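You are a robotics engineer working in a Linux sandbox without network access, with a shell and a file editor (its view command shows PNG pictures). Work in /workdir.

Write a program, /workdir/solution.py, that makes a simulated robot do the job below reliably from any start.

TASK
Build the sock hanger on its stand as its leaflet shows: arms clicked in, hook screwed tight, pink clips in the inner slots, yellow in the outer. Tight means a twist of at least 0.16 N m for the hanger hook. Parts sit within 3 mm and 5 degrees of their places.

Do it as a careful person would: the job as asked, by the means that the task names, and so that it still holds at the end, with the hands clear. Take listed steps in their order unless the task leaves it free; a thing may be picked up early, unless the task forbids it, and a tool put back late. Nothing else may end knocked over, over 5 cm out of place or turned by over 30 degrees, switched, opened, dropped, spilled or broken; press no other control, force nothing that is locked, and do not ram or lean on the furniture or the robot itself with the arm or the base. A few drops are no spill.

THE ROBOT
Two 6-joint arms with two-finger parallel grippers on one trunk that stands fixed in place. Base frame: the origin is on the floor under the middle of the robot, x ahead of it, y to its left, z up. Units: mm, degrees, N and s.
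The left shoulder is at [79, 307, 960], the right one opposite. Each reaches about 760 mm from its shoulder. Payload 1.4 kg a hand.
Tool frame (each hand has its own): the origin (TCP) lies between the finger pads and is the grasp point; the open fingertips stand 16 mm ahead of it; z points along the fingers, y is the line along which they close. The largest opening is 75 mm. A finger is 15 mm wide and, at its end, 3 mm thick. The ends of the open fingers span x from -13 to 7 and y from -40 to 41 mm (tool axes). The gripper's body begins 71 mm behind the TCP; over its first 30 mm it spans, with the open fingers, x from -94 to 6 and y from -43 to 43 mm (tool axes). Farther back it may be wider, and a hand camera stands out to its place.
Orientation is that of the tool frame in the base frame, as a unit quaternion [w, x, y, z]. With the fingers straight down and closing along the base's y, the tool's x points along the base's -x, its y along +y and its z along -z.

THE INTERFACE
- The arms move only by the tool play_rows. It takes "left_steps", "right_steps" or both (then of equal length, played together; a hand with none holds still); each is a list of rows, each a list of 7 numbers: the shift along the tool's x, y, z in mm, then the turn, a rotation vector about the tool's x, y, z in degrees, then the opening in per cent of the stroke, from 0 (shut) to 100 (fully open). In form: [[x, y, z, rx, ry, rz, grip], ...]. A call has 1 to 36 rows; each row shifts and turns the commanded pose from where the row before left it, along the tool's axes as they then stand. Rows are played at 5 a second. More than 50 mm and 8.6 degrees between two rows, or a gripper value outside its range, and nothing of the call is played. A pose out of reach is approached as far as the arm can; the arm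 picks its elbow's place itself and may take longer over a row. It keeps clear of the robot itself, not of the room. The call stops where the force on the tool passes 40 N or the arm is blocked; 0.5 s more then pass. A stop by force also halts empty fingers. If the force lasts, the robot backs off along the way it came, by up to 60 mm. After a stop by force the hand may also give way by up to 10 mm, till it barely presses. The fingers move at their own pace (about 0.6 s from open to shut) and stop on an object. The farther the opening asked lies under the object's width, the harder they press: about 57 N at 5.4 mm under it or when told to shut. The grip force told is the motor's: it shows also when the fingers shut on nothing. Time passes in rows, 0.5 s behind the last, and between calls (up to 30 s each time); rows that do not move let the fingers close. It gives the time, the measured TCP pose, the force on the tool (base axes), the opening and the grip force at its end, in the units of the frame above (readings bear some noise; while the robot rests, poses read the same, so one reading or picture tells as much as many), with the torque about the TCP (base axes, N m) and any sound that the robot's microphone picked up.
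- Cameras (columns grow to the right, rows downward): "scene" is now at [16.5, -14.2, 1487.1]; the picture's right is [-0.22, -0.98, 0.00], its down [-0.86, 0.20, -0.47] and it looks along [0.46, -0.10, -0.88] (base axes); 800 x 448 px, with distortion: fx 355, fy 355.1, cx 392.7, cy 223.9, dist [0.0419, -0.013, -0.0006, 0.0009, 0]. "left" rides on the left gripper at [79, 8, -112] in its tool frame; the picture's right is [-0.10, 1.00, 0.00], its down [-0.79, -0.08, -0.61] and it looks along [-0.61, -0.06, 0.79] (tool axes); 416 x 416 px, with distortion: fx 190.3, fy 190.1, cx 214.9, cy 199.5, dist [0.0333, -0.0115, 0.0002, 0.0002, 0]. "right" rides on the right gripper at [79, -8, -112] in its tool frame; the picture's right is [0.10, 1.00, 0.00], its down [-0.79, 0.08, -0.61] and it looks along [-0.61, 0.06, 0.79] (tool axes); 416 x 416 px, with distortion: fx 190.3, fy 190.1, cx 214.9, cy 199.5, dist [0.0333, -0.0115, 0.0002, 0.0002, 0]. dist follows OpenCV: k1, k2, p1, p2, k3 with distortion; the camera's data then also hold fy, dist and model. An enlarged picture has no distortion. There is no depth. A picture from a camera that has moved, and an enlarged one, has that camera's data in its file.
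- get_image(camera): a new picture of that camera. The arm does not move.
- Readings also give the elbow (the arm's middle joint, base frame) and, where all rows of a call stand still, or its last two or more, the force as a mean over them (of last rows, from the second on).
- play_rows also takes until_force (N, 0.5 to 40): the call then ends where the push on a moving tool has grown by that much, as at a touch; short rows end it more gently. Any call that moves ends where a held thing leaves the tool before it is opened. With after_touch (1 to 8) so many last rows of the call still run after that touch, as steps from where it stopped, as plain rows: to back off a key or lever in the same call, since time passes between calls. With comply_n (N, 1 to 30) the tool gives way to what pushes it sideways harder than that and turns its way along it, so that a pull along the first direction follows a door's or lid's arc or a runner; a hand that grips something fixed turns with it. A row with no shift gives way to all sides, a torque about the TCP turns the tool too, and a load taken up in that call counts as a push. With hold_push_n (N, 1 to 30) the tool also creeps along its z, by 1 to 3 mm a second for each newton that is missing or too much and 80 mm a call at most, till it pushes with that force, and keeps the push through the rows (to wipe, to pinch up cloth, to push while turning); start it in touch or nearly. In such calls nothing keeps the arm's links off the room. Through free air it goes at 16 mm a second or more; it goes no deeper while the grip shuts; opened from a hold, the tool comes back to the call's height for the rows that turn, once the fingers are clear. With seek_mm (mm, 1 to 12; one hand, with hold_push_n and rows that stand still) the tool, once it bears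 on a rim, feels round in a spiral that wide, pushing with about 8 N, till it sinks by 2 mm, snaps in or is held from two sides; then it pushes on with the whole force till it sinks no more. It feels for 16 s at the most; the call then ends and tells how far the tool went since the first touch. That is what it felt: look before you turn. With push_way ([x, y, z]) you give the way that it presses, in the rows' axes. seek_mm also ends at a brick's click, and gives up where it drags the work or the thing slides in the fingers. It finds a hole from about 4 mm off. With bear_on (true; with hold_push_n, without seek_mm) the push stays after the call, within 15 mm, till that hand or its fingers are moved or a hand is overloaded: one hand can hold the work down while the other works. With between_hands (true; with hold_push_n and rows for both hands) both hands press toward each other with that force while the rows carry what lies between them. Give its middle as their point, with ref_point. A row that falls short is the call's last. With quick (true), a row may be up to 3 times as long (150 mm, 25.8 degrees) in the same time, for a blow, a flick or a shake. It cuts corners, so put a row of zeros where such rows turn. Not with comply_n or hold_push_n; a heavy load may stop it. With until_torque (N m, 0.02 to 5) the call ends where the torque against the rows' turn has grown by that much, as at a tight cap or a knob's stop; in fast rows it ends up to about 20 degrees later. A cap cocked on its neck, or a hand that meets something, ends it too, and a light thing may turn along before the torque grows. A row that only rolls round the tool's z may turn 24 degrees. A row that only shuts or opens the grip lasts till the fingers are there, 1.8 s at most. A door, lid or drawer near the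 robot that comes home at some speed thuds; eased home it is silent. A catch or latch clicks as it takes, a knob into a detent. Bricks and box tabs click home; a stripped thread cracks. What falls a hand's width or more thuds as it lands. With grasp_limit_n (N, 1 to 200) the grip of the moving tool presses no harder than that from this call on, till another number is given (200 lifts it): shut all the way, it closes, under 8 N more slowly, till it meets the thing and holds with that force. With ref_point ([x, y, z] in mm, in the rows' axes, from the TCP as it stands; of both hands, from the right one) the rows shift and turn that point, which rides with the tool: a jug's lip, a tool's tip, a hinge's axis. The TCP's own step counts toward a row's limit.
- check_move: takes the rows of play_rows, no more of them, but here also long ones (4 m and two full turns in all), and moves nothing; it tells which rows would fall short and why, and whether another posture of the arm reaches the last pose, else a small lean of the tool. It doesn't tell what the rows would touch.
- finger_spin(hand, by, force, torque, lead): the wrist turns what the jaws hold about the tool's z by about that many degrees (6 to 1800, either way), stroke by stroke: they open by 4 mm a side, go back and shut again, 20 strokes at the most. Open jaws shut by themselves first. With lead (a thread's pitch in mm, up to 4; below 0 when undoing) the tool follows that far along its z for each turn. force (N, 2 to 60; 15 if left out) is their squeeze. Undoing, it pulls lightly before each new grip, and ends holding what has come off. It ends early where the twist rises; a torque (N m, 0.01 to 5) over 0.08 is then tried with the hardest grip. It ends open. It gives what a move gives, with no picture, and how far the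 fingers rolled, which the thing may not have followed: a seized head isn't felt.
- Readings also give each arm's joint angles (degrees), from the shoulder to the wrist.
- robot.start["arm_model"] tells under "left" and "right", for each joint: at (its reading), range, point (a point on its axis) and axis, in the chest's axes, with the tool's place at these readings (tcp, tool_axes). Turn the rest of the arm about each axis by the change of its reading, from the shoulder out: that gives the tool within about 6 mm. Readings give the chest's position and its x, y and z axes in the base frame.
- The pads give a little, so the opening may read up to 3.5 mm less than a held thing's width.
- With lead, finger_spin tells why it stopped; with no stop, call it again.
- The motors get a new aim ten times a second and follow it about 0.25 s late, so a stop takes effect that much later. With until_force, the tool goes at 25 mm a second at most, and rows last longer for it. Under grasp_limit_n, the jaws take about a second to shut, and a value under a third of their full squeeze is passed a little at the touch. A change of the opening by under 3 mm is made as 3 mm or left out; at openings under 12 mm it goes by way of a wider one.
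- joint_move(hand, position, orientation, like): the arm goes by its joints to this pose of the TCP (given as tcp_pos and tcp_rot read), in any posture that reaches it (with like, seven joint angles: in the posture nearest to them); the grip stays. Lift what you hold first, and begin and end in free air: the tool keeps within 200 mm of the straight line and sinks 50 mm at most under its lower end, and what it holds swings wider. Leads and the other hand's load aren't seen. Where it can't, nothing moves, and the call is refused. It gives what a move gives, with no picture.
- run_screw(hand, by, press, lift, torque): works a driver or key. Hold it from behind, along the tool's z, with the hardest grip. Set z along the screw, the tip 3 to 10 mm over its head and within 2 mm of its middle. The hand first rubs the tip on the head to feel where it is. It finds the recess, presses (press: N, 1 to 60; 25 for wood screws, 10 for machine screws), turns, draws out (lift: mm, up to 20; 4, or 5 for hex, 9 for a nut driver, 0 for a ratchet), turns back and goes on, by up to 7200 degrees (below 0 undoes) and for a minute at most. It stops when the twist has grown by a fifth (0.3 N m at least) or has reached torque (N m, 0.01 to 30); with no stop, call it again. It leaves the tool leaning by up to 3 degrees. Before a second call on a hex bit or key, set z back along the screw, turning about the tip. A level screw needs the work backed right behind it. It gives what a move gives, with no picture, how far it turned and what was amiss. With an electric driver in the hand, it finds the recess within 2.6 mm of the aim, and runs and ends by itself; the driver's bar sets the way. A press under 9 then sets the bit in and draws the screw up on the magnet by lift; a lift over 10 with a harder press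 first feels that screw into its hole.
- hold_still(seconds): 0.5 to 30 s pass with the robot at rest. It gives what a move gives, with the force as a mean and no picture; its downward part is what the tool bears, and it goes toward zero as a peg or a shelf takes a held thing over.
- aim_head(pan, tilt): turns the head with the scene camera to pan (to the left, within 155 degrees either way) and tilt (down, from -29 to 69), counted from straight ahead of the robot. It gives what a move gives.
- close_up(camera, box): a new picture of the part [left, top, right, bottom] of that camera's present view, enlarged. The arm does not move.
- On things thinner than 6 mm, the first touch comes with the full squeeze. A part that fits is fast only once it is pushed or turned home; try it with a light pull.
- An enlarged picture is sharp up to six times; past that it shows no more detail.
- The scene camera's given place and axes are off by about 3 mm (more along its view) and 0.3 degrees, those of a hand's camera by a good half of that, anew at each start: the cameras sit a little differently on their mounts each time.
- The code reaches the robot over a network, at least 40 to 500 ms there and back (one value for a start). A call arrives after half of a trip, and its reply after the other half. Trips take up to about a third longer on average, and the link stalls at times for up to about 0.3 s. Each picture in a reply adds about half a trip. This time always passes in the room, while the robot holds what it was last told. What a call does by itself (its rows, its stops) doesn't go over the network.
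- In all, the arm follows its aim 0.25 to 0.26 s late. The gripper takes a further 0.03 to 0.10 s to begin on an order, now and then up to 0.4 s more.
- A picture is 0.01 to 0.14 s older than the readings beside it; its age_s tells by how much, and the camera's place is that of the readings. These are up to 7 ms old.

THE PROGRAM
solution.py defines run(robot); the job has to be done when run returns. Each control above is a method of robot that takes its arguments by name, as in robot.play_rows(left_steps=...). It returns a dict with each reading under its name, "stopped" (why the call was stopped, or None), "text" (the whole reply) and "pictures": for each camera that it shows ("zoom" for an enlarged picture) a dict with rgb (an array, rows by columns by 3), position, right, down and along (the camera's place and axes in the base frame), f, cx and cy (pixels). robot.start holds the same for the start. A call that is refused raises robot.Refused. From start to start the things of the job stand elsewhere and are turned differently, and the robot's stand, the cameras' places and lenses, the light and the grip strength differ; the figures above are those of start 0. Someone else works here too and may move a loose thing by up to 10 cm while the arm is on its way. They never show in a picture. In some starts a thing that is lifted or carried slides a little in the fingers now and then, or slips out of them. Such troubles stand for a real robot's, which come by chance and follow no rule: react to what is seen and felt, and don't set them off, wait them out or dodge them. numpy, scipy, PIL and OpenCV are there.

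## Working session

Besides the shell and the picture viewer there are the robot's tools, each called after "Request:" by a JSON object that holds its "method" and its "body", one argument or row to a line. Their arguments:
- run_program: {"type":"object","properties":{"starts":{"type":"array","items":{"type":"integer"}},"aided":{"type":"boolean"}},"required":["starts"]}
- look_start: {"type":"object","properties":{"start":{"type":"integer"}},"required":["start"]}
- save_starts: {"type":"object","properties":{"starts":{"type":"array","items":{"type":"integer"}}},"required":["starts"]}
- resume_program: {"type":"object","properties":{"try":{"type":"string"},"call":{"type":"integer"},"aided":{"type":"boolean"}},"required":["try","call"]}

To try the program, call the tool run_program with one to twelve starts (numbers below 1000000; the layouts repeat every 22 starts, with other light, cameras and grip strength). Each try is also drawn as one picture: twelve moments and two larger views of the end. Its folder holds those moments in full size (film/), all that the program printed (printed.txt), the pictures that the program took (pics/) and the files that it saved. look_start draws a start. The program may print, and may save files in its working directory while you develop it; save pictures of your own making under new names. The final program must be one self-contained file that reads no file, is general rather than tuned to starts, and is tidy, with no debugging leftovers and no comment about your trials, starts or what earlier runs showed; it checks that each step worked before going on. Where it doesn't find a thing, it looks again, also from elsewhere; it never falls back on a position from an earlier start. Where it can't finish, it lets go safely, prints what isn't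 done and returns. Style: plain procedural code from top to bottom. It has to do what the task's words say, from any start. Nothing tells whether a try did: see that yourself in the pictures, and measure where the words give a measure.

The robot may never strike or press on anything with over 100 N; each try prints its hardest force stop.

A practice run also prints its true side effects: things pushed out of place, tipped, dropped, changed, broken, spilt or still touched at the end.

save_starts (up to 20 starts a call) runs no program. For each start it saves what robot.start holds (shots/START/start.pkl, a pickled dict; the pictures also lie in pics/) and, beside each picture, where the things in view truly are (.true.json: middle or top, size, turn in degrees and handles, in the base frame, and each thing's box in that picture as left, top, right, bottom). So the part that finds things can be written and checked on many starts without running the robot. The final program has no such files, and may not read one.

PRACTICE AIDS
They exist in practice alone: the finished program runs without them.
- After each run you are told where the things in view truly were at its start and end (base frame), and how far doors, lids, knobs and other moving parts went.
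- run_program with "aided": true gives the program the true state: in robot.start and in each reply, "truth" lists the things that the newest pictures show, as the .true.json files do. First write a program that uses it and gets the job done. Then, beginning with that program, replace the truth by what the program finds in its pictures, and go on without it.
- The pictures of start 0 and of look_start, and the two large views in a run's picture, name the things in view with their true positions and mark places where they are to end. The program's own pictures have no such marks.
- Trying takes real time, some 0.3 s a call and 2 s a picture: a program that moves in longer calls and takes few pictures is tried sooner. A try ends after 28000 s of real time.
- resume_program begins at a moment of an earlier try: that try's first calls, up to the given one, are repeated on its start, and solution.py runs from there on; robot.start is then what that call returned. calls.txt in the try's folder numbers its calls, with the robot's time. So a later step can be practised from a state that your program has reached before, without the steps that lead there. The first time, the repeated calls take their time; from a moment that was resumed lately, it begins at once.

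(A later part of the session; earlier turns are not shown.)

```bash
cd /workdir; cat src/80_build.py
```

```text
# ---------------------------------------------------------------- putting parts in their places

def aim(frame):
    """The tool's pose that brings the held part to a frame. A clip may lean a little to gain reach."""
    hand, tool, pivot = now["holding"]["hand"], frame @ inv(now["holding"]["held"]), apply(frame, (0, 0, -8))
    leans = (0, 2, -2, 4, -4, 6, -6) if now["holding"]["kind"] in SLOT_RADIUS else (0,)
    tool = max((pose(pivot, tool[:3, 1] * angle) @ pose(-pivot) @ tool for angle in leans), key=lambda tool: min(4, reserve(hand, tool)))
    if reserve(hand, tool) < -4:
        raise Trouble("the part sits so in the fingers that its place is out of reach")
    return tool


def downward(hand):
    return [float(v) for v in -where(hand)[2, :3]]


def see_hub(hand, cover=(), turns=(0,)):
    """Where the hand's camera sees the hub; its twist on the stand is noted."""
    for turns, reach, enough in ((turns, 5, 0.66), ((0, -4, 4, -8, 8, -13), 10, 0.55)):
        fit = sight(hand, built_shape(), [hanger() @ spin(turn) for turn in turns], reach, (3, 3, 2, 0.7, 0.7, 4), cover, HUB[0][::9, :3])
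        if fit["share"] > enough:
            now["twist"] = between(now["hub"], fit["frame"])[5]
            return fit["frame"]
    raise Trouble("the hand's camera does not make out the hub")


def set_down(hand, frame, slant, width):
    """Sets the held part down on the table."""
    def tool():
        pivot = frame @ inv(now["holding"]["held"]) @ pose((0, 0, 12))
        return over_table(aim(grounded(now["holding"]["kind"], pivot @ pose(turn=(0, -slant, 0)) @ inv(pivot) @ frame)), width, TABLE)

    travel(hand, raised(tool(), 30))
    in_hand()
    move(hand, raised(tool(), 8), pace=10)
    move(hand, raised(tool(), -0.5), pace=3)
    unload(hand)
    release(hand, width)


def press(hand, *pushes):
    """Presses down with one force after the other, and tells whether a click was heard."""
    for push in pushes:
        play(hand, [np.zeros(6)] * 8, hold_push_n=push, push_way=downward(hand))
        if "snap" in now["reply"]["text"] or "click" in now["reply"]["text"]:
            return True
    return False


def press_with_fingertips(arm):
    """Presses on the root of an arm that stands loose in its pocket."""
    ways = [(heading, tilt) for heading in range(0, 360, 15) for tilt in range(10, 55, 10)]
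    pokes = np.array([arm["local"] @ tool_pose((25, 0, 9), heading, tilt) @ pose((-5.5, 0, -16)) for heading, tilt in ways])
    hand, i = easiest(raised(hanger() @ pokes, 2), 0, reliefs(), [np.sin(np.radians(heading)) ** 2 + (tilt / 40) ** 2 for heading, tilt in ways])
    approach(hand, raised(hanger() @ pokes[i], 20), 0)
    tool = see_hub(hand) @ pokes[i]
    settle(hand, raised(tool, 9))
    heard = press(hand, 10, 26, 30)
    unload(hand)
    move(hand, raised(tool, 30), pace=12)
    return heard


def press_loose_arms():
    """An arm's "loose" counts the presses at which it was not heard to click."""
    for arm in now["built"].values():
        while 0 < arm.get("loose", 0) < 4:
            arm["loose"] += 1
            if press_with_fingertips(arm):
                arm["loose"] = 0


def into_pocket(hand, stop):
    """Lines an arm's peg up with its pocket, lowers it in and presses it home.

    The camera judges the peg's distance least well, so further tries aim a little outward or inward."""
    travel(hand, raised(aim(stop["frame"]), 30))
    for outward in (0, 2, -1.5, 3.5, 0.5, -2.5, 2, 5):
        in_hand()
        for height in (14.5, 12):
            seat = see_hub(hand, held_solids()) @ stop["local"]
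            tool = aim(seat @ pose((outward, 0, 0)))
            settle(hand, raised(tool, height), 0.5)
        move(hand, raised(tool, 7), raised(tool, 0), pace=2.5)
        show(hand, "down", tool)  #dbg
        heard = press(hand, 10)
        peg = apply(inv(seat) @ where(hand) @ now["holding"]["held"], (24, 0, 0))
        print("peg", outward, peg)  #dbg
        if heard or peg[2] < 3.3:
            break
        unload(hand)
        move(hand, raised(tool, 14), raised(tool, 28), pace=6)
    else:
        raise Trouble("an arm does not enter its pocket")
    heard = heard or press(hand, 26, 30)
    unload(hand)
    release(hand, 20)
    now["built"][stop["name"]] = dict(on_hanger(*stop["name"]), loose=int(not heard))
    press_loose_arms()


def see_slot(hand, stop, cover):
    """Where the hand's camera sees the hanger, judged by the arm that holds a slot."""
    k, radius = stop["name"][1], SLOT_RADIUS[stop["kind"]]
    frame = hanger() @ spin(60 * k)
    cover = cover + around(hand, frame @ pose((100, 0, 9)), now["built"]["arm", k], stop)
    for turns in ((0,), (0, -3, 3, -6, 6)):
        fit = sight(hand, ARM, [frame @ spin(turn) for turn in turns], 6, (3, 3, 2, 1, 1, 1.5), cover, column(oblong(45, 136, -12, 9), 0, 9))
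        if fit["share"] > 0.6:
            now["twist"] += np.degrees(apply(inv(frame) @ fit["frame"], (radius, 0, 9))[1] / radius) * 0.8
            return fit["frame"] @ spin(-60 * k)
    raise Trouble("the hand's camera does not make out an arm's slot")


def out_by(hand, hub, stop):
    """How far a held clip is from the end of its slot."""
    return (where(hand) @ now["holding"]["held"] - hub @ on_hanger(*stop["name"])["local"])[:3, 3] @ slot_way(stop)


def out_of_slot(hand, stop):
    """Draws a held clip on until it is clear of its arm, which may follow it as far as the hanger has play, and lifts it."""
    clear, now["twist"] = way_out(stop, None) @ slot_way(stop), 0
    try:
        for _ in range(5):
            short = clear - out_by(hand, see_slot(hand, stop, held_solids()), stop)
            print("out", round(short, 1), round(now["twist"], 1))  #dbg
            if short < 1:
                break
            move(hand, pose(slot_way(stop) * (short + 1.5)) @ where(hand), pace=4)
    except Trouble:
        move(hand, pose(slot_way(stop) * 15) @ where(hand), pace=4)
    move(hand, raised(where(hand), 75), pace=12)


def slide_clip(hand, *poses, pace=3):
    if not move(hand, *poses, pace=pace):
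        raise Trouble("a clip did not get into its slot: %s" % now["reply"]["stopped"])


def at_slot(hub, stop, out, outward=0, up=6):
    """The tool's pose that holds a clip so far out of its slot, so far outward along the arm and so high over its seat."""
    return pose(slot_way(stop) * out + np.cross(UP, slot_way(stop)) * outward + UP * up) @ aim(hub @ stop["local"])


def stem_in(hand, stop, outward):
    """Slides a clip's stem into its slot from the side and lets its head down. Tells whether the stem found the slot.

    The hanger turns away from the push until its play on the stand is used up."""
    in_hand()
    for out in (19, 14):
        hub = see_slot(hand, stop, held_solids())
        settle(hand, at_slot(hub, stop, out, outward), 0.6)
    slide_clip(hand, at_slot(hub, stop, 7, outward), at_slot(hub, stop, 1, outward))
    hub = hub @ spin(max(0, PLAY - now["twist"]))
    now["twist"] = max(PLAY, now["twist"])
    for _ in range(3):
        inside = at_slot(hub, stop, -1.5, outward)
        slide_clip(hand, inside)
        hub = see_slot(hand, stop, held_solids())
        short = out_by(hand, hub, stop)
        print("short", round(short, 1), round(now["twist"], 1))  #dbg
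        if not 1 < short < 8:
            break
    slide_clip(hand, raised(inside, -5.8) if short < 3.5 else at_slot(hub, stop, 21, outward))
    now["twist"] = min(PLAY, now["twist"])
    return short < 3.5


def into_slot(hand, stop):
    """Hangs a clip in its slot and checks its seat. Further tries aim a little outward or inward."""
    outs = way_out(stop, None) @ slot_way(stop) + np.array([7, 3.5, 0])
    clear = outs[(effort(hand, np.array([at_slot(hanger(), stop, out) for out in outs]), 20, reliefs(), 74) - outs / 2).argmin()]
    high = max((80, 70, 60, 50), key=lambda up: min(4, reserve(hand, at_slot(hanger(), stop, clear, up=up))))
    travel(hand, at_slot(hanger(), stop, clear, up=high))
    in_hand()
    hub = see_slot(hand, stop, held_solids())
    settle(hand, at_slot(hub, stop, clear, up=high), 1.2)
    beside = at_slot(hub, stop, clear)
    try:
        slide_clip(hand, beside, pace=12)
        if not any(stem_in(hand, stop, outward) for outward in (0, 4.5, -4.5)):
            raise Trouble("a clip's stem does not find its slot")
    except Trouble:
        if now["holding"]:
            move(hand, raised(where(hand), max(0, (beside - where(hand))[2, 3])), beside, pace=5)
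        raise
    release(hand, 26, 25)
    now["things"].append(stop)
    hub = see_slot(hand, stop, placed(CLIP, frame_of(stop))[1])
    fit = sight(hand, CLIP, perches(hub @ stop["local"], stop), 8, (3, 3, 0.3, 3, 3, 2), around(hand, hub @ stop["local"], stop))
    miss = between(hub @ stop["local"], fit["frame"])
    print("seat", miss, round((hub @ stop["local"])[:3, :3] @ miss[:3] @ slot_way(stop), 1), round(fit["share"], 2), round(now["twist"], 1))  #dbg
    if fit["share"] < 0.5:
        raise Trouble("a clip is not seen in its slot")
    if size(miss[:2]) > 2.5 or size(miss[3:5]) > 7 or abs(miss[5]) > 4:
        stop["local"] = inv(hub) @ fit["frame"]
    elif "bound" not in stop:
        now["built"][stop["name"]] = now["things"].pop()


def heading_of(tool):
    return wrap(bearing(tool[:3, 1]) - 90)


def onto_stud(hand, stop):
    """Sets the hook on the stud and starts its thread under a light push."""
    travel(hand, raised(aim(stop["frame"]), 22))
    in_hand()
    for height in (10, 6):
        hub = see_hub(hand, held_solids())
        tool = aim(hub @ stop["local"])
        settle(hand, raised(tool, height), 0.5)
    move(hand, raised(tool, -1), pace=2)
    swings = np.array([swung(tool, hub[:3, 3], angle) for angle in range(10, 130, 10)])
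    wind(hand, 10 * np.append(np.isinf(effort(hand, swings, 64, reliefs())), True).argmax(), hold_push_n=4, push_way=downward(hand))
    unload(hand)
    yaw = bearing((inv(hanger()) @ where(hand) @ now["holding"]["held"])[:3, 0])
    now["built"][stop["name"]], now["tight"] = on_hanger("hook", 0, yaw), 0
    release(hand, 66, 20)


def collar_grip(height, heading, tilt):
    return tool_pose(now["hub"][:3, 3] + UP * (height + 10), heading, tilt) @ pose((0, 0, -12))


def screwing_grip():
    """The hand, the tilt and the range of headings that give the longest strokes at the stud."""
    headings, maps, best = np.arange(-150, 151, 5), reliefs(now["built"]["hook", 0]), (0,)
    for hand, tilt in itertools.product(HANDS, range(30, 55, 5)):
        free = effort(hand, np.array([collar_grip(10, heading, tilt) for heading in headings]), 66, maps, 8) < 1.8
        for run in np.split(np.arange(len(free)), np.flatnonzero(np.diff(free)) + 1):
            if free[run[0]]:
                best = max(best, (min(5 * len(run), 150) - tilt / 2, hand, tilt, headings[run[0]], headings[run[-1]]))
    if best[0] < 60:
        raise Trouble("no hand has room to turn the hook")
    return best[1:]


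def see_hook(hand, turned):
    """How the hook stands on the stud after it was turned so far: its bearing and its height over the hub."""
    hook = now["built"]["hook", 0]
    yaw, height = bearing(frame_of(hook)[:3, 0]) - turned, hook["local"][2, 3] - turned * 1.25 / 360
    hub = see_hub(hand, placed(HOOK, spin(yaw, now["hub"][:3, 3] + UP * height))[1], (0, -4, 4))
    guess = hub @ spin(yaw - bearing(hub[:3, 0]), UP * height)
    fit = sight(hand, HOOK, [guess @ spin(turn) for turn in (0, -12, 12, 168, 180, 192)], 2, (0.3, 0.3, 2, 0.3, 0.3, 8))
    if fit["share"] < 0.43:
        raise Trouble("the hook is not seen on the stud")
    yaw, height = bearing(fit["frame"][:3, 0]), height + np.clip(between(guess, fit["frame"])[2], -1.5, 1.5) * 0.6
    hook["local"] = spin(yaw - bearing(hanger()[:3, 0]), UP * height)
    return yaw, height


def screw_tight():
    """Turns the hook stroke by stroke. The hub gives on its stand like a spring, so its twist shows the torque."""
    hand, tilt, last, first = screwing_grip()
    print("screwing", hand, tilt, last, first)  #dbg
    heading = (first + last) / 2
    approach(hand, raised(collar_grip(now["built"]["hook", 0]["local"][2, 3], heading, tilt), 25), 66)
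    (yaw, height), twists = see_hook(hand, 0), []
    for stroke in range(60):
        start = min(range(first, last, -5), key=lambda a: max(45, abs(wrap(yaw - a, 180))))
        if not move(hand, *[collar_grip(height, a, tilt) for a in np.linspace(heading, start, int(abs(start - heading) / 6) + 2)]):
            now["shunned"].append((hand, where(hand)))
            raise Trouble("the hand met something at the hook")
        set_width(hand, 0)
        if not grips_part(hand, KIT["hook"]["thick"]):
            raise Trouble("the fingers do not get the hook's collar")
        heading = heading_of(where(hand))
        for _ in range(40):
            if heading < last + 4 or now["tight"] > 1:
                break
            step = 150 if height > 11.4 else 30 if height > 10.6 else 12 if now["twist"] > -7.5 else 6
            wind(hand, min(heading - last, step), until_torque=0.3)
            turned = wrap(heading - heading_of(where(hand)))
            heading, (yaw, height) = heading - turned, see_hook(hand, turned)
            twists.append(now["twist"])
            now["tight"] += now["twist"] < max(-11, min(-9.5, np.median(twists) - 3.8)) and height < 10.8
            print("stroke", stroke, round(heading), round(yaw), round(height, 2), round(now["twist"], 1), now["reply"][hand + "_ft_torque"][2], now["reply"]["stopped"])  #dbg
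        if now["tight"] > 1:
            wind(hand, now["twist"] - 1)
            release(hand, 66, 25)
            now["twist"] = 0
            return see_hook(hand, 0)
        set_width(hand, 66, 3)
    raise Trouble("the hook does not get tight")


def straighten():
    """Nudges the hanger, by one of its arms, back to the middle of its play on the stand."""
    now["nudges"] += 1
    straddles = np.array([spin(60 * k) @ pinch((100, 0, 8.3), 180, tilt) for k in range(6) for tilt in range(15, 45, 5)])
    hand, i = easiest(hanger() @ straddles, 32, reliefs())
    approach(hand, raised(hanger() @ straddles[i], 25), 32)
    for _ in range(4):
        hub = see_hub(hand, placed(HOOK, frame_of(now["built"]["hook", 0]))[1], (0, -2, 2))
        print("straighten", now["twist"])  #dbg
        move(hand, hub @ straddles[i], pace=8)
        if abs(now["twist"]) < 0.8:
            break
        move(hand, hub @ spin(-now["twist"] - PLAY * np.sign(now["twist"])) @ straddles[i], pace=4)
        now["twist"] = 0
    release(hand, 32, 30)


# ---------------------------------------------------------------- making room for the hanger

SWEEP = np.array([rot((0, 0, 60 * k + turn)) @ (radius, 0, 0) for k in range(6) for turn in range(-17, 10, 2) for radius in (100, 120, 137)])
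PUSHES = dict(block=(72, [((40 * s, y, 15), (-s, 0, 0)) for s in (1, -1) for y in range(-110, 111, 10)]
                     + [((x, 130 * s, 15), (0, -s, 0)) for s in (1, -1) for x in (-20, 0, 20)]),
              leaflet=(115, [((x, height * np.tan(np.pi / 6), height), (0, 1, 0)) for x in range(-160, 161, 20) for height in (35, 70)]))


def clearance(name, frame):
    """How far the block or the leaflet keeps from where arms and hanging clips will be."""
    x, y, _ = apply(inv(frame) @ now["hub"], SWEEP).T
    return (np.maximum(x * np.sign(x.mean()) - 40, abs(y) - 130) if name == "block" else 15 - y).min()


def plan_push(name, home):
    """The push that clears the hanger and leaves the thing nearest to its home: hand, first pose and way."""
    frame, maps, pushes = now[name], reliefs(), []
    rim = prism(oblong(-41, 41, -131, 131), 0, 1, foot=False, sides=False)[::3, :3]
    radius, sides = PUSHES[name]
    for spot, way in sides:
        way, moved = frame[:3, :3] @ way, frame
        for distance in range(5, 100, 5):
            moved = pushed(moved, radius, np.array(spot[:2]), 5 * way)
            points, off, turn = apply(moved, rim), size(moved[:2, 3] - home[:2, 3]), abs(wrap(between(home, moved)[5], 180))
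            fresh = (abs(apply(inv(frame), points)[:, :2]) - (45, 135)).max(1) > 0
            if turn > 25 or name == "block" and maps[0][cells(points[fresh])].max(initial=0) > TABLE:
                break
            if clearance(name, moved) > clearance(name, frame) + 2:
                pushes.append((max(0, 6 - clearance(name, moved)) * 2 + off / 2 + turn / 3, spot, way, distance, moved))
    tips = np.array([tool_pose((0, 0, 0), heading, tilt) @ pose((0, 0, -13)) for heading in range(-150, 151, 15) for tilt in range(0, 65, 10)])
    best = (np.inf,)
    for cost, spot, way, distance, moved in sorted(pushes, key=lambda push: push[0]):
        if cost < best[0]:
            firsts = pose(apply(frame, spot) - 17 * way) @ tips
            for hand in HANDS:
                ends = pose(way * distance) @ firsts
                total = cost + 2 * effort(hand, firsts, 0, maps, 60)
                total[(reserve(hand, pose(12 * way) @ ends) < 5) | (room(hand, frame @ inv(moved) @ ends, 0, maps) < 2)] = np.inf
                best = min(best, (total.min(), hand, firsts[total.argmin()], way * (distance + 11)), key=lambda push: push[0])
    return best[1:]


def push_aside(name):
    """Pushes the block of clips or the leaflet aside, as little as will do, if it stands under the hanger."""
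    home = now[name]
    for _ in range(5):
        print(name, round(clearance(name, now[name]), 1), between(home, now[name])[[0, 1, 5]])  #dbg
        push = plan_push(name, home) if clearance(name, now[name]) < 1 else ()
        if not push:
            break
        hand, first, way = push
        approach(hand, raised(first, 25), 0)
        if move(hand, first, pace=10):
            move(hand, pose(way) @ first, pace=5, until_force=22)
        show(hand, "pushed", pose(way) @ first)  #dbg
        move(hand, pose(-10 * unit(way)) @ where(hand), pose(-10 * unit(way) + 60 * UP) @ where(hand), pace=20)
        survey()


# ---------------------------------------------------------------- the job

SETBACKS, MOVES = 15, 70


def bring(thing, hand, grip, stop, slant):
    """Takes a part to its place or to a stop on the way there. A grip that fails is shunned from then on."""
    now["moves"] += 1
    if now["moves"] > MOVES:
        raise Trouble("the parts do not reach their places")
    print(now["reply"]["clock"], thing["kind"], thing["site"], frame_of(thing)[:3, 3].round(), hand, "->", stop["site"], stop.get("name"), "via" * ("bound" in stop), round(stop.get("strain", 0) / 0.7) or "", round(heading_of(stop["frame"] @ grip)), round(180 - lean(stop["frame"] @ grip)), now.pop("log"))  #dbg
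    now["shunned"].append((hand, frame_of(thing) @ grip))
    if not pick(thing, hand, grip, gape(thing), KIT[thing["kind"]]["thick"]):
        return
    now["shunned"][-1] = (hand, stop["frame"] @ grip)
    if stop["site"] == "table":
        set_down(hand, stop["frame"], slant, gape(stop))
        now["things"].append(stop)
        stop["frame"] = find(hand, stop, stop["frame"], 15)
    else:
        dict(pocket=into_pocket, stud=onto_stud, slot=into_slot)[stop["site"]](hand, stop)
    now["shunned"].pop()


def rake(thing, hand, poses):
    """Sets the shut fingertips down behind a part and draws it over the table."""
    entry, over, first, last = poses
    print(now["reply"]["clock"], "rake", thing["kind"], thing["frame"][:3, 3].round(), hand, apply(inv(thing["frame"]) @ first, (0, 0, 16)).round(), round(heading_of(first)), first[2, 1:3], (last - first)[:3, 3])  #dbg
    now["shunned"].append((hand, first))
    approach(hand, entry, 0)
    try:
        if move(hand, over, pace=10):
            tip = apply(first, (0, 0, 16))
            off = pose(apply(find(hand, thing, thing["frame"], 12) @ inv(thing["frame"]), tip) - tip)
            if move(hand, off @ over, off @ first, pace=5):
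                move(hand, off @ last, pace=5, until_force=18)
            show(hand, "raked", off @ last)  #dbg
    finally:
        move(hand, raised(where(hand), (entry - where(hand))[2, 3]), entry, pace=10)


def fetch(thing, hand, grip, frame):
    """Takes a part with an odd grip and lays it down handier. The next time, another spot is preferred."""
    print(now["reply"]["clock"], "fetch", thing["kind"], thing["frame"][:3, 3].round(), round(lean(thing["frame"])), hand, "->", frame[:3, 3].round(), round(lean(frame)), apply(grip, (0, 0, 12)).round(), (thing["frame"] @ grip)[2, 1:3], (frame @ grip)[2, 1:3])  #dbg
    now["shunned"].append((hand, thing["frame"] @ grip))
    if pick(thing, hand, grip, ODD_WIDE, ODD_THICK):
        now["shunned"][-1] = (hand, frame @ squared(thing["kind"], grip))
        set_down(hand, frame, 0, round(opening(hand)) + 7)


def fetch_stranded():
    """Brings the parts that lie far off, shut in or the wrong way up to where they are handy."""
    while now["moves"] < MOVES:
        moves = [(fetch_move(thing), fetch, thing) for thing in stranded(8)]
        if not any(move_[0] < 45 for move_, _, _ in moves):
            moves += [(rake_move(thing), rake, thing) for thing in stranded(20)]
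        (cost, *how), step, thing = min(moves, key=lambda entry: entry[0][0], default=((np.inf,), None, None))
        if cost == np.inf:
            break
        print("cost", round(cost, 1))  #dbg
        now["moves"] += 1
        step(thing, *how)
        survey()


def left_to_do():
    missing = {kind: sum((kind, k) not in now["built"] for k in range(count)) for kind, count in COUNTS.items()}
    return ["%d %s part(s) not in place" % (n, kind) for kind, n in missing.items() if n] + ["hook not tight"] * int(now["tight"] < 2)


def next_step():
    """Does the first of the leaflet's steps that is still open."""
    press_loose_arms()
    push_aside("leaflet")
    push_aside("block")
    fetch_stranded()
    for kind in COUNTS:
        if open_goals(kind) or kind == "hook" and now["tight"] < 2:
            while open_goals(kind):
                move_ = choose(kind)
                if not move_:
                    return bring(*clearing_move(kind))
                bring(*move_)
            return screw_tight() if kind == "hook" else None
    straighten()


def build():
    """Goes from step to step. After each step or setback the hands are freed and the table is looked over anew."""
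    setbacks = []
    while len(setbacks) < SETBACKS and setbacks.count(len(now["built"])) < 8:
        try:
            free_hands()
            survey()
            if not left_to_do() and (abs(now["twist"]) < 0.8 or now["nudges"] > 2):
                return
            next_step()
        except Exception as trouble:
            print("Setback:", trouble)
            trace(trouble)  #dbg
            setbacks.append(len(now["built"]))


def attempt(step):
    """Tells whether a step went through."""
    try:
        step()
    except Exception as trouble:
        print("Setback:", trouble)
        trace(trouble)  #dbg
        return False
    return True


def run(robot):
    start = robot.start
    now.update(robot=robot, reply=start, lens=start["pictures"], width={h: 75 for h in HANDS}, sights={h: [] for h in HANDS},
               errors={h: USUAL_ERRORS for h in HANDS}, slack={h: np.zeros(6) for h in HANDS},
               mount={h: inv(read_pose(start, h)) @ camera_pose(start["pictures"][h]) for h in HANDS},
               twist=0.0, tight=0, moves=0, nudges=0, views=0, built={}, things=[], shunned=[], missed=[], holding=None)
    if any(attempt(get_ready) for _ in range(2)):
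        build()
    finish()


def finish():
    undone = [] if any(attempt(free_hands) for _ in range(3)) else ["hands not clear"]
    undone += left_to_do() + ["an arm not heard to click in" for arm in now["built"].values() if arm.get("loose")]
    print("Not done: " + ", ".join(undone) if undone else "The sock hanger is built.")
```

```bash
cd /workdir; cat src/55_world.py src/60_survey.py
```

```text
# ---------------------------------------------------------------- what stands where
# A thing or a stop is a dict: kind, frame and site ("table", "hole", "pocket", "stud" or "slot").
# On the hanger it also has a name, and local: its frame in the hub's frame.

SLOT_RADIUS, PLAY = dict(pink=76, yellow=125), 5.7
CELL, CORNER, MARGINS = 2.0, np.array([-100.0, -760.0]), (2, 6, 12, 20)


def among(thing, things):
    return any(thing is other for other in things)


def hanger():
    return now["hub"] @ spin(now["twist"])


def on_hanger(kind, k, yaw=0):
    """The k-th place for a kind of part, with the part turned there by yaw."""
    site, place = dict(arm=("pocket", (0, 0, 0)), hook=("stud", (0, 0, 17.3))).get(kind) or ("slot", (SLOT_RADIUS[kind], 0, 9))
    local = spin(60 * k) @ spin(yaw, place)
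    return dict(kind=kind, site=site, name=(kind, k), local=local, frame=hanger() @ local)


def vacant(kind):
    """The numbers of the places for a kind of part in which nothing is known to be."""
    taken = list(now["built"]) + [thing.get("name") for thing in now["things"]]
    return [k for k in range(COUNTS[kind]) if (kind, k) not in taken]


def slot_way(stop):
    """The direction in which a slot is open."""
    return (hanger() @ spin(60 * stop["name"][1]))[:3, :3] @ (0, -1, 0)


def perches(frame, stop):
    """A clip's frame, and as it may hang with its head on the ramps at the slot's mouth."""
    return [pose(frame[:3, 3], rot(np.cross(slot_way(stop), UP) * tilt) @ frame[:3, :3]) for tilt in (0, 8, 16, -8)]


def frame_of(thing):
    return hanger() @ thing["local"] if "local" in thing else thing["frame"]


def points_of(thing):
    return apply(frame_of(thing), KIT[thing["kind"]]["bulk"])


def hung():
    return [thing for thing in now["things"] if "local" in thing] + list(now["built"].values())


def hanger_points():
    return np.vstack([apply(hanger(), HUB_POINTS)] + [points_of(thing) for thing in hung()])


def reliefs(*without, more=(), under=False):
    """Maps of how high things stand, with every thing widened by each of the margins; with under, the hanger is left out."""
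    things = [dict(kind="block", frame=now["block"]), *now["things"], *now["built"].values(), *more]
    points = np.vstack([now["clutter"], apply(hanger(), HUB_POINTS[HUB_POINTS[:, 2] < (-30 if under else 30)])]
                       + [points_of(thing) for thing in things if not among(thing, without) and not (under and "local" in thing)])
    points = points[np.argsort(points[:, 2])]
    relief = np.full((560, 760), TABLE, np.float32)
    relief[cells(points)] = points[:, 2].clip(TABLE)
    relief[:105, 200:560] = 1400
    return np.array([cv2.dilate(relief, disc(int(margin / CELL))) for margin in MARGINS])


def cells(points):
    index = ((points[..., :2] - CORNER) / CELL).astype(int)
    return index[..., 0].clip(0, 559), index[..., 1].clip(0, 759)


@functools.lru_cache(None)
def hand_points(width):
    """Points on the hand's skin, those of the fingertips first, and how many these are."""
    parts = hand_parts(width)
    tips = np.vstack([skin(corners[:8], 4.5) for corners in parts[:2]])
    others = np.vstack([skin(corners, gap) for corners, gap in zip(parts, (11, 11, 14, 28, 11, 14))])
    return np.vstack([tips, others[others[:, 2] < -11]]).astype(np.float32), len(tips)


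def room(hand, tools, width, maps, load=()):
    """For each pose: 0 if the hand or its load touches something, up to 3 if all is well clear."""
    points, tips = hand_points(round(width))
    points = np.vstack([points, np.reshape(load, (-1, 3))]).astype(np.float32)
    points = points @ tools[:, :3, :3].transpose(0, 2, 1).astype(np.float32) + tools[:, None, :3, 3].astype(np.float32)
    q = np.radians(joints_for(hand, tools))
    swing, pitch = -SIDE[hand] * q[:, 0], q[:, 1:4].sum(1) - np.pi
    ahead = np.c_[np.cos(swing) * np.cos(pitch), np.sin(swing) * np.cos(pitch), -np.sin(pitch)]
    wrist = (tools @ inv(FLANGE))[:, :3, 3]
    points = np.concatenate([points, np.stack([wrist + ahead * d - 35 * UP for d in (40, 70, 100)], 1)], 1)
    where_, height = cells(points), points[..., 2]
    gaps = [height - relief[where_] for relief in maps]
    above_table = height[:, tips:].min(1) - TABLE
    return np.sum([(gaps[k][:, :tips].min(1) > -2.5) & (gaps[k + 1][:, tips:].min(1) > MARGINS[k + 1] - 3)
                   & (above_table > 5) for k in range(3)], axis=0)


def effort(hand, tools, width, maps, lift=20, side=None):
    """How awkward each pose is, with the way there from above and from the side; infinite where it cannot be had.

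    Poses count as awkward where the hand's camera has no clear view, and near one that has failed."""
    ways = [tools] if side is None else [tools, pose(side) @ tools]
    spare = np.min([reserve(hand, way) for way in ways + [raised(ways[-1], lift)]], axis=0)
    rows, cost = np.flatnonzero(spare > 3), np.full(len(tools), np.inf)
    if len(rows):
        space = np.min([room(hand, way[rows], width, maps) for way in ways], axis=0)
        line = np.moveaxis(tools[rows, :3] @ np.linspace((79, 0, -112, 1), (16, 0, -13, 1), 14).T, 1, 2)
        blind = (line[..., 2] < maps[1][cells(line)] + 8).any(1)
        cost[rows] = (np.maximum(0, 25 - spare[rows]) / 11) ** 2 + np.array([np.inf, 4, 1, 0])[space] + 2 * blind
    for tool in (tool for other, tool in now["shunned"] if other == hand):
        cost += 6 * (np.linalg.norm(tools[:, :3, 3] - tool[:3, 3], axis=1) < 15) * ((tools[:, :3, :3] * tool[:3, :3]).sum((1, 2)) > 2.9)
    return cost


def easiest(tools, width, maps, extra=0):
    """The hand and the index of the least awkward of some poses."""
    cost = np.array([effort(hand, tools, width, maps) + extra for hand in HANDS])
    if cost.min() == np.inf:
        raise Trouble("no hand has room there")
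    return HANDS[cost.min(1).argmin()], cost.min(0).argmin()


def from_hub(points):
    return np.linalg.norm(points[..., :2] - now["hub"][:2, 3], axis=-1)


def on_ground(points):
    """Which points are over the part of the table that belongs to the kit."""
    x, y, _ = apply(inv(now["table"]), points).T
    return (x > -300) & (x < 200) & (y > -290) & (y < 380)


def built_shape():
    """The hub with the roots of its arms, in the hub's frame."""
    root = ARM[0][ARM[0][:, 0] < 62], ARM[1]
    return joined(HUB, *[placed(root, spin(60 * k)) for kind, k in now["built"] if kind == "arm"])


def around(camera, frame, *without):
    """The solids of what may hide a frame from a camera: hub, block and the parts near the line of sight."""
    start = frame[:3, 3]
    line = start + unit(eye_of(camera)[:3, 3] - start) * np.arange(0, 160, 25)[:, None]
    near = [thing for thing in now["things"] + list(now["built"].values()) if not among(thing, without)
            and np.linalg.norm(points_of(thing)[::9, None] - line, axis=2).min() < 45]
    shapes = [placed(KIT[thing["kind"]]["shape"], frame_of(thing)) for thing in near]
    return joined(placed(BLOCK, now["block"]), placed(HUB, hanger()), *shapes)[1]


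# ---------------------------------------------------------------- finding the things on the table

def panorama(camera):
    """One sharp picture, put together from nine enlarged ones and toned like the first overview of the table."""
    plain = dict(now["robot"].get_image(camera=camera)["pictures"][camera], eye=eye_of(camera))
    zoom, lower = (4, 40) if camera == "scene" else (3, -1)
    frame = np.array(plain["rgb"].shape[1::-1])
    middle, half = frame // 2 + (0, lower), frame // (2 * zoom)
    width, height = zoom * (6 * half - 28)
    whole = dict(f=zoom * plain["f"], cx=width / 2 + zoom * (plain["cx"] - middle[0]), cy=height / 2 + zoom * (plain["cy"] - middle[1]),
                 rgb=np.zeros((height, width, 3), np.uint8), eye=plain["eye"], camera=camera)
    spots = (np.indices((20, 10)).T.reshape(-1, 2) + 0.5) * frame / (20, 10)
    ground = on_level(plain, spots / (1, 1 + (camera in HANDS)), TABLE)
    ground = ground[np.argsort(from_hub(ground))[:80]]
    tone = np.median(shades_at(now["overview"], spots_of(now["overview"], ground)) / shades_at(plain, spots_of(plain, ground)), 0)
    for place in itertools.product((-1, 0, 1), repeat=2):
        centre = middle + place * (2 * half - 8)
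        tile = now["robot"].close_up(camera=camera, box=[*map(int, centre - half), *map(int, centre + half)])["pictures"]["zoom"]
        gain = np.median(shades_at(plain, spots_of(plain, apply(plain["eye"], 99 * rays(tile, spots)))) / shades_at(tile, spots.astype(int)), 0)
        k = whole["f"] / tile["f"]
        fit_in = np.array([[k, 0, whole["cx"] - k * tile["cx"]], [0, k, whole["cy"] - k * tile["cy"]]])
        cv2.warpAffine((tile["rgb"] * gain * tone).clip(0, 255).astype(np.uint8), fit_in, (int(width), int(height)), whole["rgb"],
                       borderMode=cv2.BORDER_TRANSPARENT)
    return whole


def ramp(value, low, high):
    return np.clip((value - low) / (high - low), 0, 1)


def tints(rgb):
    """For each colour of the kit, how plainly each pixel has it."""
    hue, rich, bright = cv2.split(cv2.cvtColor((rgb / now["white"]).astype(np.float32), cv2.COLOR_RGB2HSV))
    plain = ramp(rich * bright, 0.07, 0.14) * ramp(rich, 0.25, 0.4)
    return dict(arm=plain * ramp(abs(hue - 186), 30, 18), pink=plain * ramp(abs(hue - 332), 28, 18),
                yellow=plain * ramp(abs(hue - 50), 13, 9), wood=plain * ramp(abs(hue - 25), 20, 14),
                hook=ramp(bright, 0.45, 0.65) * ramp(rich, 0.3, 0.2))


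def shrunk(picture, times):
    return dict(picture, f=picture["f"] / times, cx=(picture["cx"] + 0.5) / times - 0.5, cy=(picture["cy"] + 0.5) / times - 0.5,
                rgb=cv2.resize(picture["rgb"], None, fx=1 / times, fy=1 / times, interpolation=cv2.INTER_AREA))


def cropped(picture, points, margin):
    spots = spots_of(picture, points)
    (u0, v0), (u1, v1) = np.maximum(spots.min(0) - margin, 0), spots.max(0) + margin
    return dict(f=picture["f"], cx=picture["cx"] - u0, cy=picture["cy"] - v0, rgb=picture["rgb"][v0:v1, u0:u1])


def stamp(picture, points, grow=0):
    """Marks where points of the base frame show in a picture."""
    mark = np.zeros(picture["rgb"].shape[:2], np.float32)
    mark[tuple(spots_of(picture, points).T[::-1])] = 1
    return cv2.dilate(mark, np.ones((2 * grow + 1,) * 2))


def ground_of(picture):
    """For each pixel, its place on the table's level."""
    height, width = picture["rgb"].shape[:2]
    return on_level(picture, np.indices((width, height)).T.reshape(-1, 2), TABLE).reshape(height, width, 3)


def disc(radius):
    return cv2.getStructuringElement(cv2.MORPH_ELLIPSE, (2 * radius + 1,) * 2)


def best_matches(small, tint, spot, bulk, rests, reach, step):
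    """Lays a thing's outline, at each rest and turn, over the colour near a spot; the best come first."""
    matches, to_camera, tint, near = [], inv(small["eye"]), np.pad(tint, 300), disc(reach)
    for k, rest in enumerate(rests):
        points = apply(rest, bulk)
        level = TABLE + points[:, 2].mean()
        here = on_level(small, [spot], level)[0]
        for yaw in range(0, 360, step):
            ground = spin(yaw, (*here[:2], TABLE))
            spots = np.round(pixels(small, apply(to_camera @ ground, points)) - spot).clip(-200, 200).astype(int)
            corner = spots.min(0) - 4
            inside = np.zeros(np.ptp(spots, axis=0)[::-1] + 9, np.float32)
            inside[spots[:, 1] - corner[1], spots[:, 0] - corner[0]] = 1
            rim = cv2.dilate(inside, np.ones((7, 7))) - inside
            u, v = spot + corner - reach + 300
            merit = near * cv2.matchTemplate(tint[v:v + len(rim) + 2 * reach, u:u + len(rim.T) + 2 * reach],
                                             inside / inside.sum() - rim / rim.sum(), cv2.TM_CCORR)
            there = on_level(small, [spot - reach + np.unravel_index(merit.argmax(), merit.shape)[::-1]], level)[0]
            matches.append((merit.max(), k, pose(there - here) @ ground))
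    return sorted(matches, key=lambda match: -match[0])


def standing_out(tint, blur):
    return cv2.GaussianBlur(tint, (0, 0), blur) - 1.3 * cv2.GaussianBlur(tint, (0, 0), 3 * blur)


def best_fit(picture, kind, rests, matches, step):
    """Tries the good matches, one for each rest and rough turn, on the sharp picture's edges."""
    tried, best, eye, flat = [], (0, 0.0, None), picture["eye"], rests is KIT[kind]["rests"]
    shifts = range(-48, 49, 8) if kind == "block" else (0,)
    for merit, k, ground in matches:
        yaw = bearing(ground[:3, 0])
        if merit > max(0.25, matches[0][0] - 0.15) and all(k != j or abs(wrap(yaw - other)) > 2.5 * step for j, other in tried):
            tried.append((k, yaw))
            shape = placed(KIT[kind]["shape"], rests[k])
            cover = [part @ eye for part in around(picture["camera"], ground)] if kind != "block" else []
            views = [inv(eye) @ ground @ spin(step * d, (0, y, 0)) for d in (0, -0.4, 0.4) for y in shifts]
            fit = search(cropped(picture, apply(ground, shape[0][:, :3]), 30 + 2 * max(shifts)), shape, views, 4, cover,
                         (5, 5, 0.01, 0.7, 0.7, 5) if flat else (6, 6, 6, 8, 8, 5))
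            share = fit["share"] * min(1, fit["count"] / 110)
            best = max(best, (share + 0.3 * merit, share, eye @ fit["view"] @ rests[k]), key=lambda entry: entry[0])
            if len(tried) > (9 if flat else 45) or best[1] < 0.35 and len(tried) > (3 if flat else 9):
                break
    return best[1:]


def find_lying(picture, small, tint, area, kind, rests, tries):
    """Yields the frames of things of a kind that lie in an area, wherever its colour stands out."""
    bulk = KIT[kind]["bulk"]
    blur, reach, step = dict(arm=(4, 32, 8), hook=(5, 14, 15), block=(16, 70, 4)).get(kind, (3, 22, 10))
    seeds = standing_out(tint, blur) * area
    while tries and seeds.max() > 0.12:
        seed = np.array(np.unravel_index(seeds.argmax(), seeds.shape)[::-1])
        _, k, ground = best_matches(small, tint, seed, bulk, KIT[kind]["rests"][:2], reach, step)[0]
        spot = spots_of(small, apply(ground @ KIT[kind]["rests"][k], KIT[kind]["middle"]))[0]
        share, frame = best_fit(picture, kind, rests, best_matches(small, tint, spot, bulk, rests, 12, step), step)
        print("   lying", picture["camera"], kind, seed, round(float(seeds.max()), 2), round(share, 2), *[] if frame is None else (frame[:3, 3].round(), frame[2, :3]))  #dbg
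        if share > (0.66 if kind == "block" else 0.6) and not (picture["camera"] == "scene" and missed(frame)):
            yield frame
            tint = tint * (1 - stamp(small, apply(frame, bulk), 2))
            seeds = np.minimum(seeds, standing_out(tint, blur))
        else:
            tries -= 1
            cv2.circle(seeds, tuple(map(int, seed)), reach // 2 + 6, 0, -1)


def missed(frame):
    """Whether a hand has twice found nothing where the scene camera shows a part."""
    return sum(size(frame[:3, 3] - place) < 8 for place in now["missed"]) > 1


def unfound(kind):
    return COUNTS[kind] - sum(thing["kind"] == kind for thing in now["things"] + list(now["built"].values()))


def known_in(small):
    """Marks the hanger and the parts that have been found."""
    return stamp(small, np.vstack([hanger_points()] + [points_of(thing) for thing in now["things"]]), 2)


def find_parts(picture, small, area, fallen):
    """Seeks in a picture the parts that are still unfound, lying flat or fallen anyhow."""
    tint = tints(small["rgb"])
    for kind in COUNTS:
        rests, tries = (FALLEN[kind], 2) if fallen else (KIT[kind]["rests"], 15)
        for frame in itertools.islice(find_lying(picture, small, tint[kind] * (1 - known_in(small)), area, kind, rests, tries), unfound(kind)):
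            now["things"].append(dict(kind=kind, frame=frame, site="table", fallen=fallen))


def find_standing(small, tint, block, unseen):
    """Which clips stand in which holes of the block: the choice that best explains the colours."""
    bulk = KIT["pink"]["bulk"]
    frames = sorted((block @ hole for hole in HOLES), key=lambda f: -size(f[:3, 3] - now["scene"][:3, 3]))
    marks = np.array([stamp(small, apply(f, bulk[bulk[:, 2] > -50])) > 0 for f in frames])
    area = marks.any(0) & (unseen == 0)
    seen, marks = np.c_[tint["pink"][area], tint["yellow"][area]], marks[:, area]
    looks, kinds = {None: (0, 0), "pink": (1, 0), "yellow": (0, 1)}, [None] * len(frames)

    def misfit(choice):
        drawn = np.zeros_like(seen)
        for mark, kind in zip(marks, choice):
            drawn[mark & bool(kind)] = looks[kind]
        return ((drawn - seen) ** 2).sum()

    for i in list(range(len(frames)))[::-1] * 3:
        kinds[i] = min(looks, key=lambda kind: misfit(kinds[:i] + [kind] + kinds[i + 1:]))
    return [dict(kind=kind, frame=frame, site="hole") for kind, frame in zip(kinds, frames) if kind and not missed(frame)]


def find_leaflet(small, large, places):
    """Where the leaflet shows, and its frame: it is the large white patch nearest to the hub."""
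    away = np.linalg.norm(places - now["hub"][:3, 3], axis=2)
    labels = cv2.connectedComponents(large * (away < 450))[1]
    if not labels.any():
        raise lost("the leaflet")
    patch = labels == labels.flat[np.where(labels > 0, away, np.inf).argmin()]
    hull = cv2.convexHull(cv2.findNonZero(patch.astype(np.uint8)))[:, 0]
    corners = places[hull[:, 1], hull[:, 0]]
    runs = np.roll(corners, -1, 0) - corners
    i = np.argmax([np.cross(run, UP) @ unit(corner + run / 2 - now["hub"][:3, 3]) for corner, run in zip(corners, runs)])
    foot = spin(bearing(-runs[i]), corners[i] + runs[i] / 2)
    views = [inv(now["scene"]) @ foot @ spin(turn) @ pose((x, 0, 0)) for x in range(-105, 106, 15) for turn in (-4, -2, 0, 2, 4)]
    fit = search(small, LEAFLET, views, 8, give=(10, 10, 0.01, 0.01, 0.01, 3))
    print("   leaflet", round(fit["share"], 2), fit["count"], between(foot, now["scene"] @ fit["view"]))  #dbg
    return cv2.fillConvexPoly(large * 0, hull, 1), now["scene"] @ fit["view"]


def other_leaflets(places):
    """The frames of leaflets that stand beside the kit's, from the places of their white."""
    x, y, _ = apply(inv(now["table"]), places).T
    sides = [(side, (x > 50) & (x < 260) & (side * y > 300)) for side in (1, -1)]
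    return [now["table"] @ spin(-90, (x[near].min(), side * (abs(y[near]).min() + 205), TABLE - HUB_TOP))
            for side, near in sides if near.sum() > 200]


def scene_fit(picture, shape, frames, reach, cover, give):
    fit = search(cropped(picture, apply(frames[0], shape[0][:, :3]), 60), shape, [inv(now["scene"]) @ frame for frame in frames], reach,
                 [part @ now["scene"] for part in cover], give)
    return dict(fit, frame=now["scene"] @ fit["view"])


def check_hanger(picture):
    """Notes the hanger's twist, and forgets the parts that are no longer seen on it."""
    whole = joined(HUB, *[placed(ARM, thing["local"]) for thing in now["built"].values() if thing["kind"] == "arm"])
    hub = scene_fit(picture, whole, [now["hub"] @ spin(turn) for turn in np.arange(-9, 8, 1.5)], 2, (), (1, 1, 0.1, 0.5, 0.5, 2))
    if hub["share"] < 0.45:
        raise lost("the hanger on its stand")
    now["twist"] = between(now["hub"], hub["frame"])[5]
    for thing in hung():
        frames = [frame_of(thing) @ spin(turn) for turn in (range(0, 360, 15) if thing["kind"] == "hook" else (0,))]
        seen = scene_fit(picture, KIT[thing["kind"]]["shape"], frames, 2, around("scene", frames[0], thing), (1.5, 1.5, 1, 1, 1, 3))
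        print("   check", thing["name"], round(seen["share"], 2), seen["count"], between(frames[0], seen["frame"]))  #dbg
        if seen["share"] < (0.56 if thing["kind"] in SLOT_RADIUS else 0.4):
            now["built"].pop(thing["name"], None)
            now["things"] = [other for other in now["things"] if other is not thing]
        elif thing["kind"] == "hook":
            thing["local"] = thing["local"] @ spin(bearing((inv(frames[0]) @ seen["frame"])[:3, 0]))


def find_placed(picture):
    """Seeks the unfound parts in their places on the hanger, where they may have been left unfinished."""
    for stop in [on_hanger(kind, k) for kind in COUNTS for k in vacant(kind)]:
        kind = stop["kind"]
        if not unfound(kind) or kind in SLOT_RADIUS and ("arm", stop["name"][1]) not in now["built"]:
            continue
        frames = [stop["frame"] @ spin(yaw) for yaw in range(0, dict(arm=1, hook=360).get(kind, 180), 20)]
        if kind in SLOT_RADIUS:
            frames = [perch for frame in frames for perch in perches(frame, stop)]
        seen = scene_fit(picture, KIT[kind]["shape"], frames, 7, around("scene", frames[0]), (3, 3, 3, 3, 3, 5))
        shades = shades_at(picture, spots_of(picture, apply(seen["frame"], KIT[kind]["spot"] + np.c_[circle(4, 8), np.zeros(8)])))
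        print("   placed", stop["name"], round(seen["share"], 2), seen["count"], tints(shades[None])[kind].mean().round(2), between(frames[0], seen["frame"]))  #dbg
        if seen["share"] < 0.6 or tints(shades[None])[kind].mean() < 0.5:
            continue
        if kind in SLOT_RADIUS:
            now["things"].append(dict(stop, local=inv(hanger()) @ seen["frame"]))
        elif kind == "hook":
            now["built"][stop["name"]], now["tight"] = on_hanger(kind, 0, bearing((inv(hanger()) @ seen["frame"])[:3, 0])), 0
        else:
            now["built"][stop["name"]] = dict(stop, loose=1)


def look_again(suspects):
    """Seeks the unfound parts with the hands' cameras: at some suspect places first, then from all round the hanger."""
    ring = [apply(now["table"], (x, y, TABLE - HUB_TOP)) for x, y in ((-110, 0), (-30, 130), (-30, -130), (-220, -140), (-220, 140), (0, 300))]
    ways = np.array([(heading, tilt, back) for heading in range(-120, 121, 15) for tilt in range(-15, 35, 15) for back in (130, 170)])
    for spot, aside in [(spot, aside) for spot in suspects for aside in (0, 70, -70)] + [(spot, 0) for spot in ring]:
        if not any(map(unfound, COUNTS)):
            break
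        tools = np.array([tool_pose(spot, heading, tilt) @ pose((-12, 0, -back)) for heading, tilt, back in ways])
        inward = bearing(now["hub"][:3, 3] - spot) + aside
        try:
            hand, i = easiest(tools, 75, reliefs(), (wrap(ways[:, 0] - inward) / 40) ** 2 + ((ways[:, 1] - 10) / 25) ** 2 + ways[:, 2] / 40)
        except Trouble:
            continue
        approach(hand, tools[i], 75)
        picture = panorama(hand)
        small = shrunk(picture, 4)
        near = np.linalg.norm(ground_of(small) - picture["eye"][:3, 3], axis=2) < 480
        find_parts(picture, small, near * (1 - stamp(small, apply(now["leaflet"], LEAFLET_POINTS), 3)), True)


def survey():
    """Looks over the table anew: what is in its place, where the other parts are and what else is in the way."""
    for hand in HANDS:
        park(hand)
    picture = panorama("scene")
    if now["built"]:
        check_hanger(picture)
    small = shrunk(picture, 3)
    tint, places, hanger = tints(small["rgb"]), ground_of(small), stamp(small, hanger_points(), 2)
    large = cv2.morphologyEx((tint["hook"] * (1 - hanger) > 0.5).astype(np.uint8), cv2.MORPH_CLOSE, disc(5))
    large = cv2.morphologyEx(large, cv2.MORPH_OPEN, disc(14))
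    leaflet, now["leaflet"] = find_leaflet(small, large, places)
    now["table"] = max((now["hub"] @ spin(30 + 60 * k) for k in range(6)), key=lambda frame: frame[:3, 0] @ now["leaflet"][:3, 1])
    walls = [apply(easel, LEAFLET_POINTS) for easel in [now["leaflet"]] + other_leaflets(places[large > leaflet])]
    area = (from_hub(places) < 560) * (places[..., 0] > 130)
    filled = (tint["wood"] + tint["pink"] + tint["yellow"]) * (1 - hanger)
    block = next(find_lying(picture, small, filled, area, "block", KIT["block"]["rests"], 15), None)
    if block is None:
        raise lost("the block of clips")
    now["block"], area = block, area * (1 - leaflet)
    now["things"] = find_standing(small, tint, block, hanger) + [thing for thing in now["things"] if "local" in thing]
    find_parts(picture, small, area, False)
    find_placed(picture)
    unknown = 1 - known_in(small)
    wood = tint["wood"] * unknown * (1 - stamp(small, apply(block, KIT["block"]["bulk"]), 3)) * area
    wood = on_level(small, np.argwhere(cv2.morphologyEx(wood, cv2.MORPH_OPEN, disc(1)) > 0.5)[:, ::-1], TABLE + 15)
    now["clutter"] = np.vstack([*walls, wood, wood[~on_ground(wood)] + 20 * UP])
    likely = area * (1 + on_ground(places.reshape(-1, 3)).reshape(area.shape))
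    blots = [standing_out(tint[kind] * unknown, 4) * likely for kind in COUNTS if unfound(kind)]
    look_again([on_level(small, [np.unravel_index(blot.argmax(), blot.shape)[::-1]], TABLE + 20)[0] for blot in blots])
```

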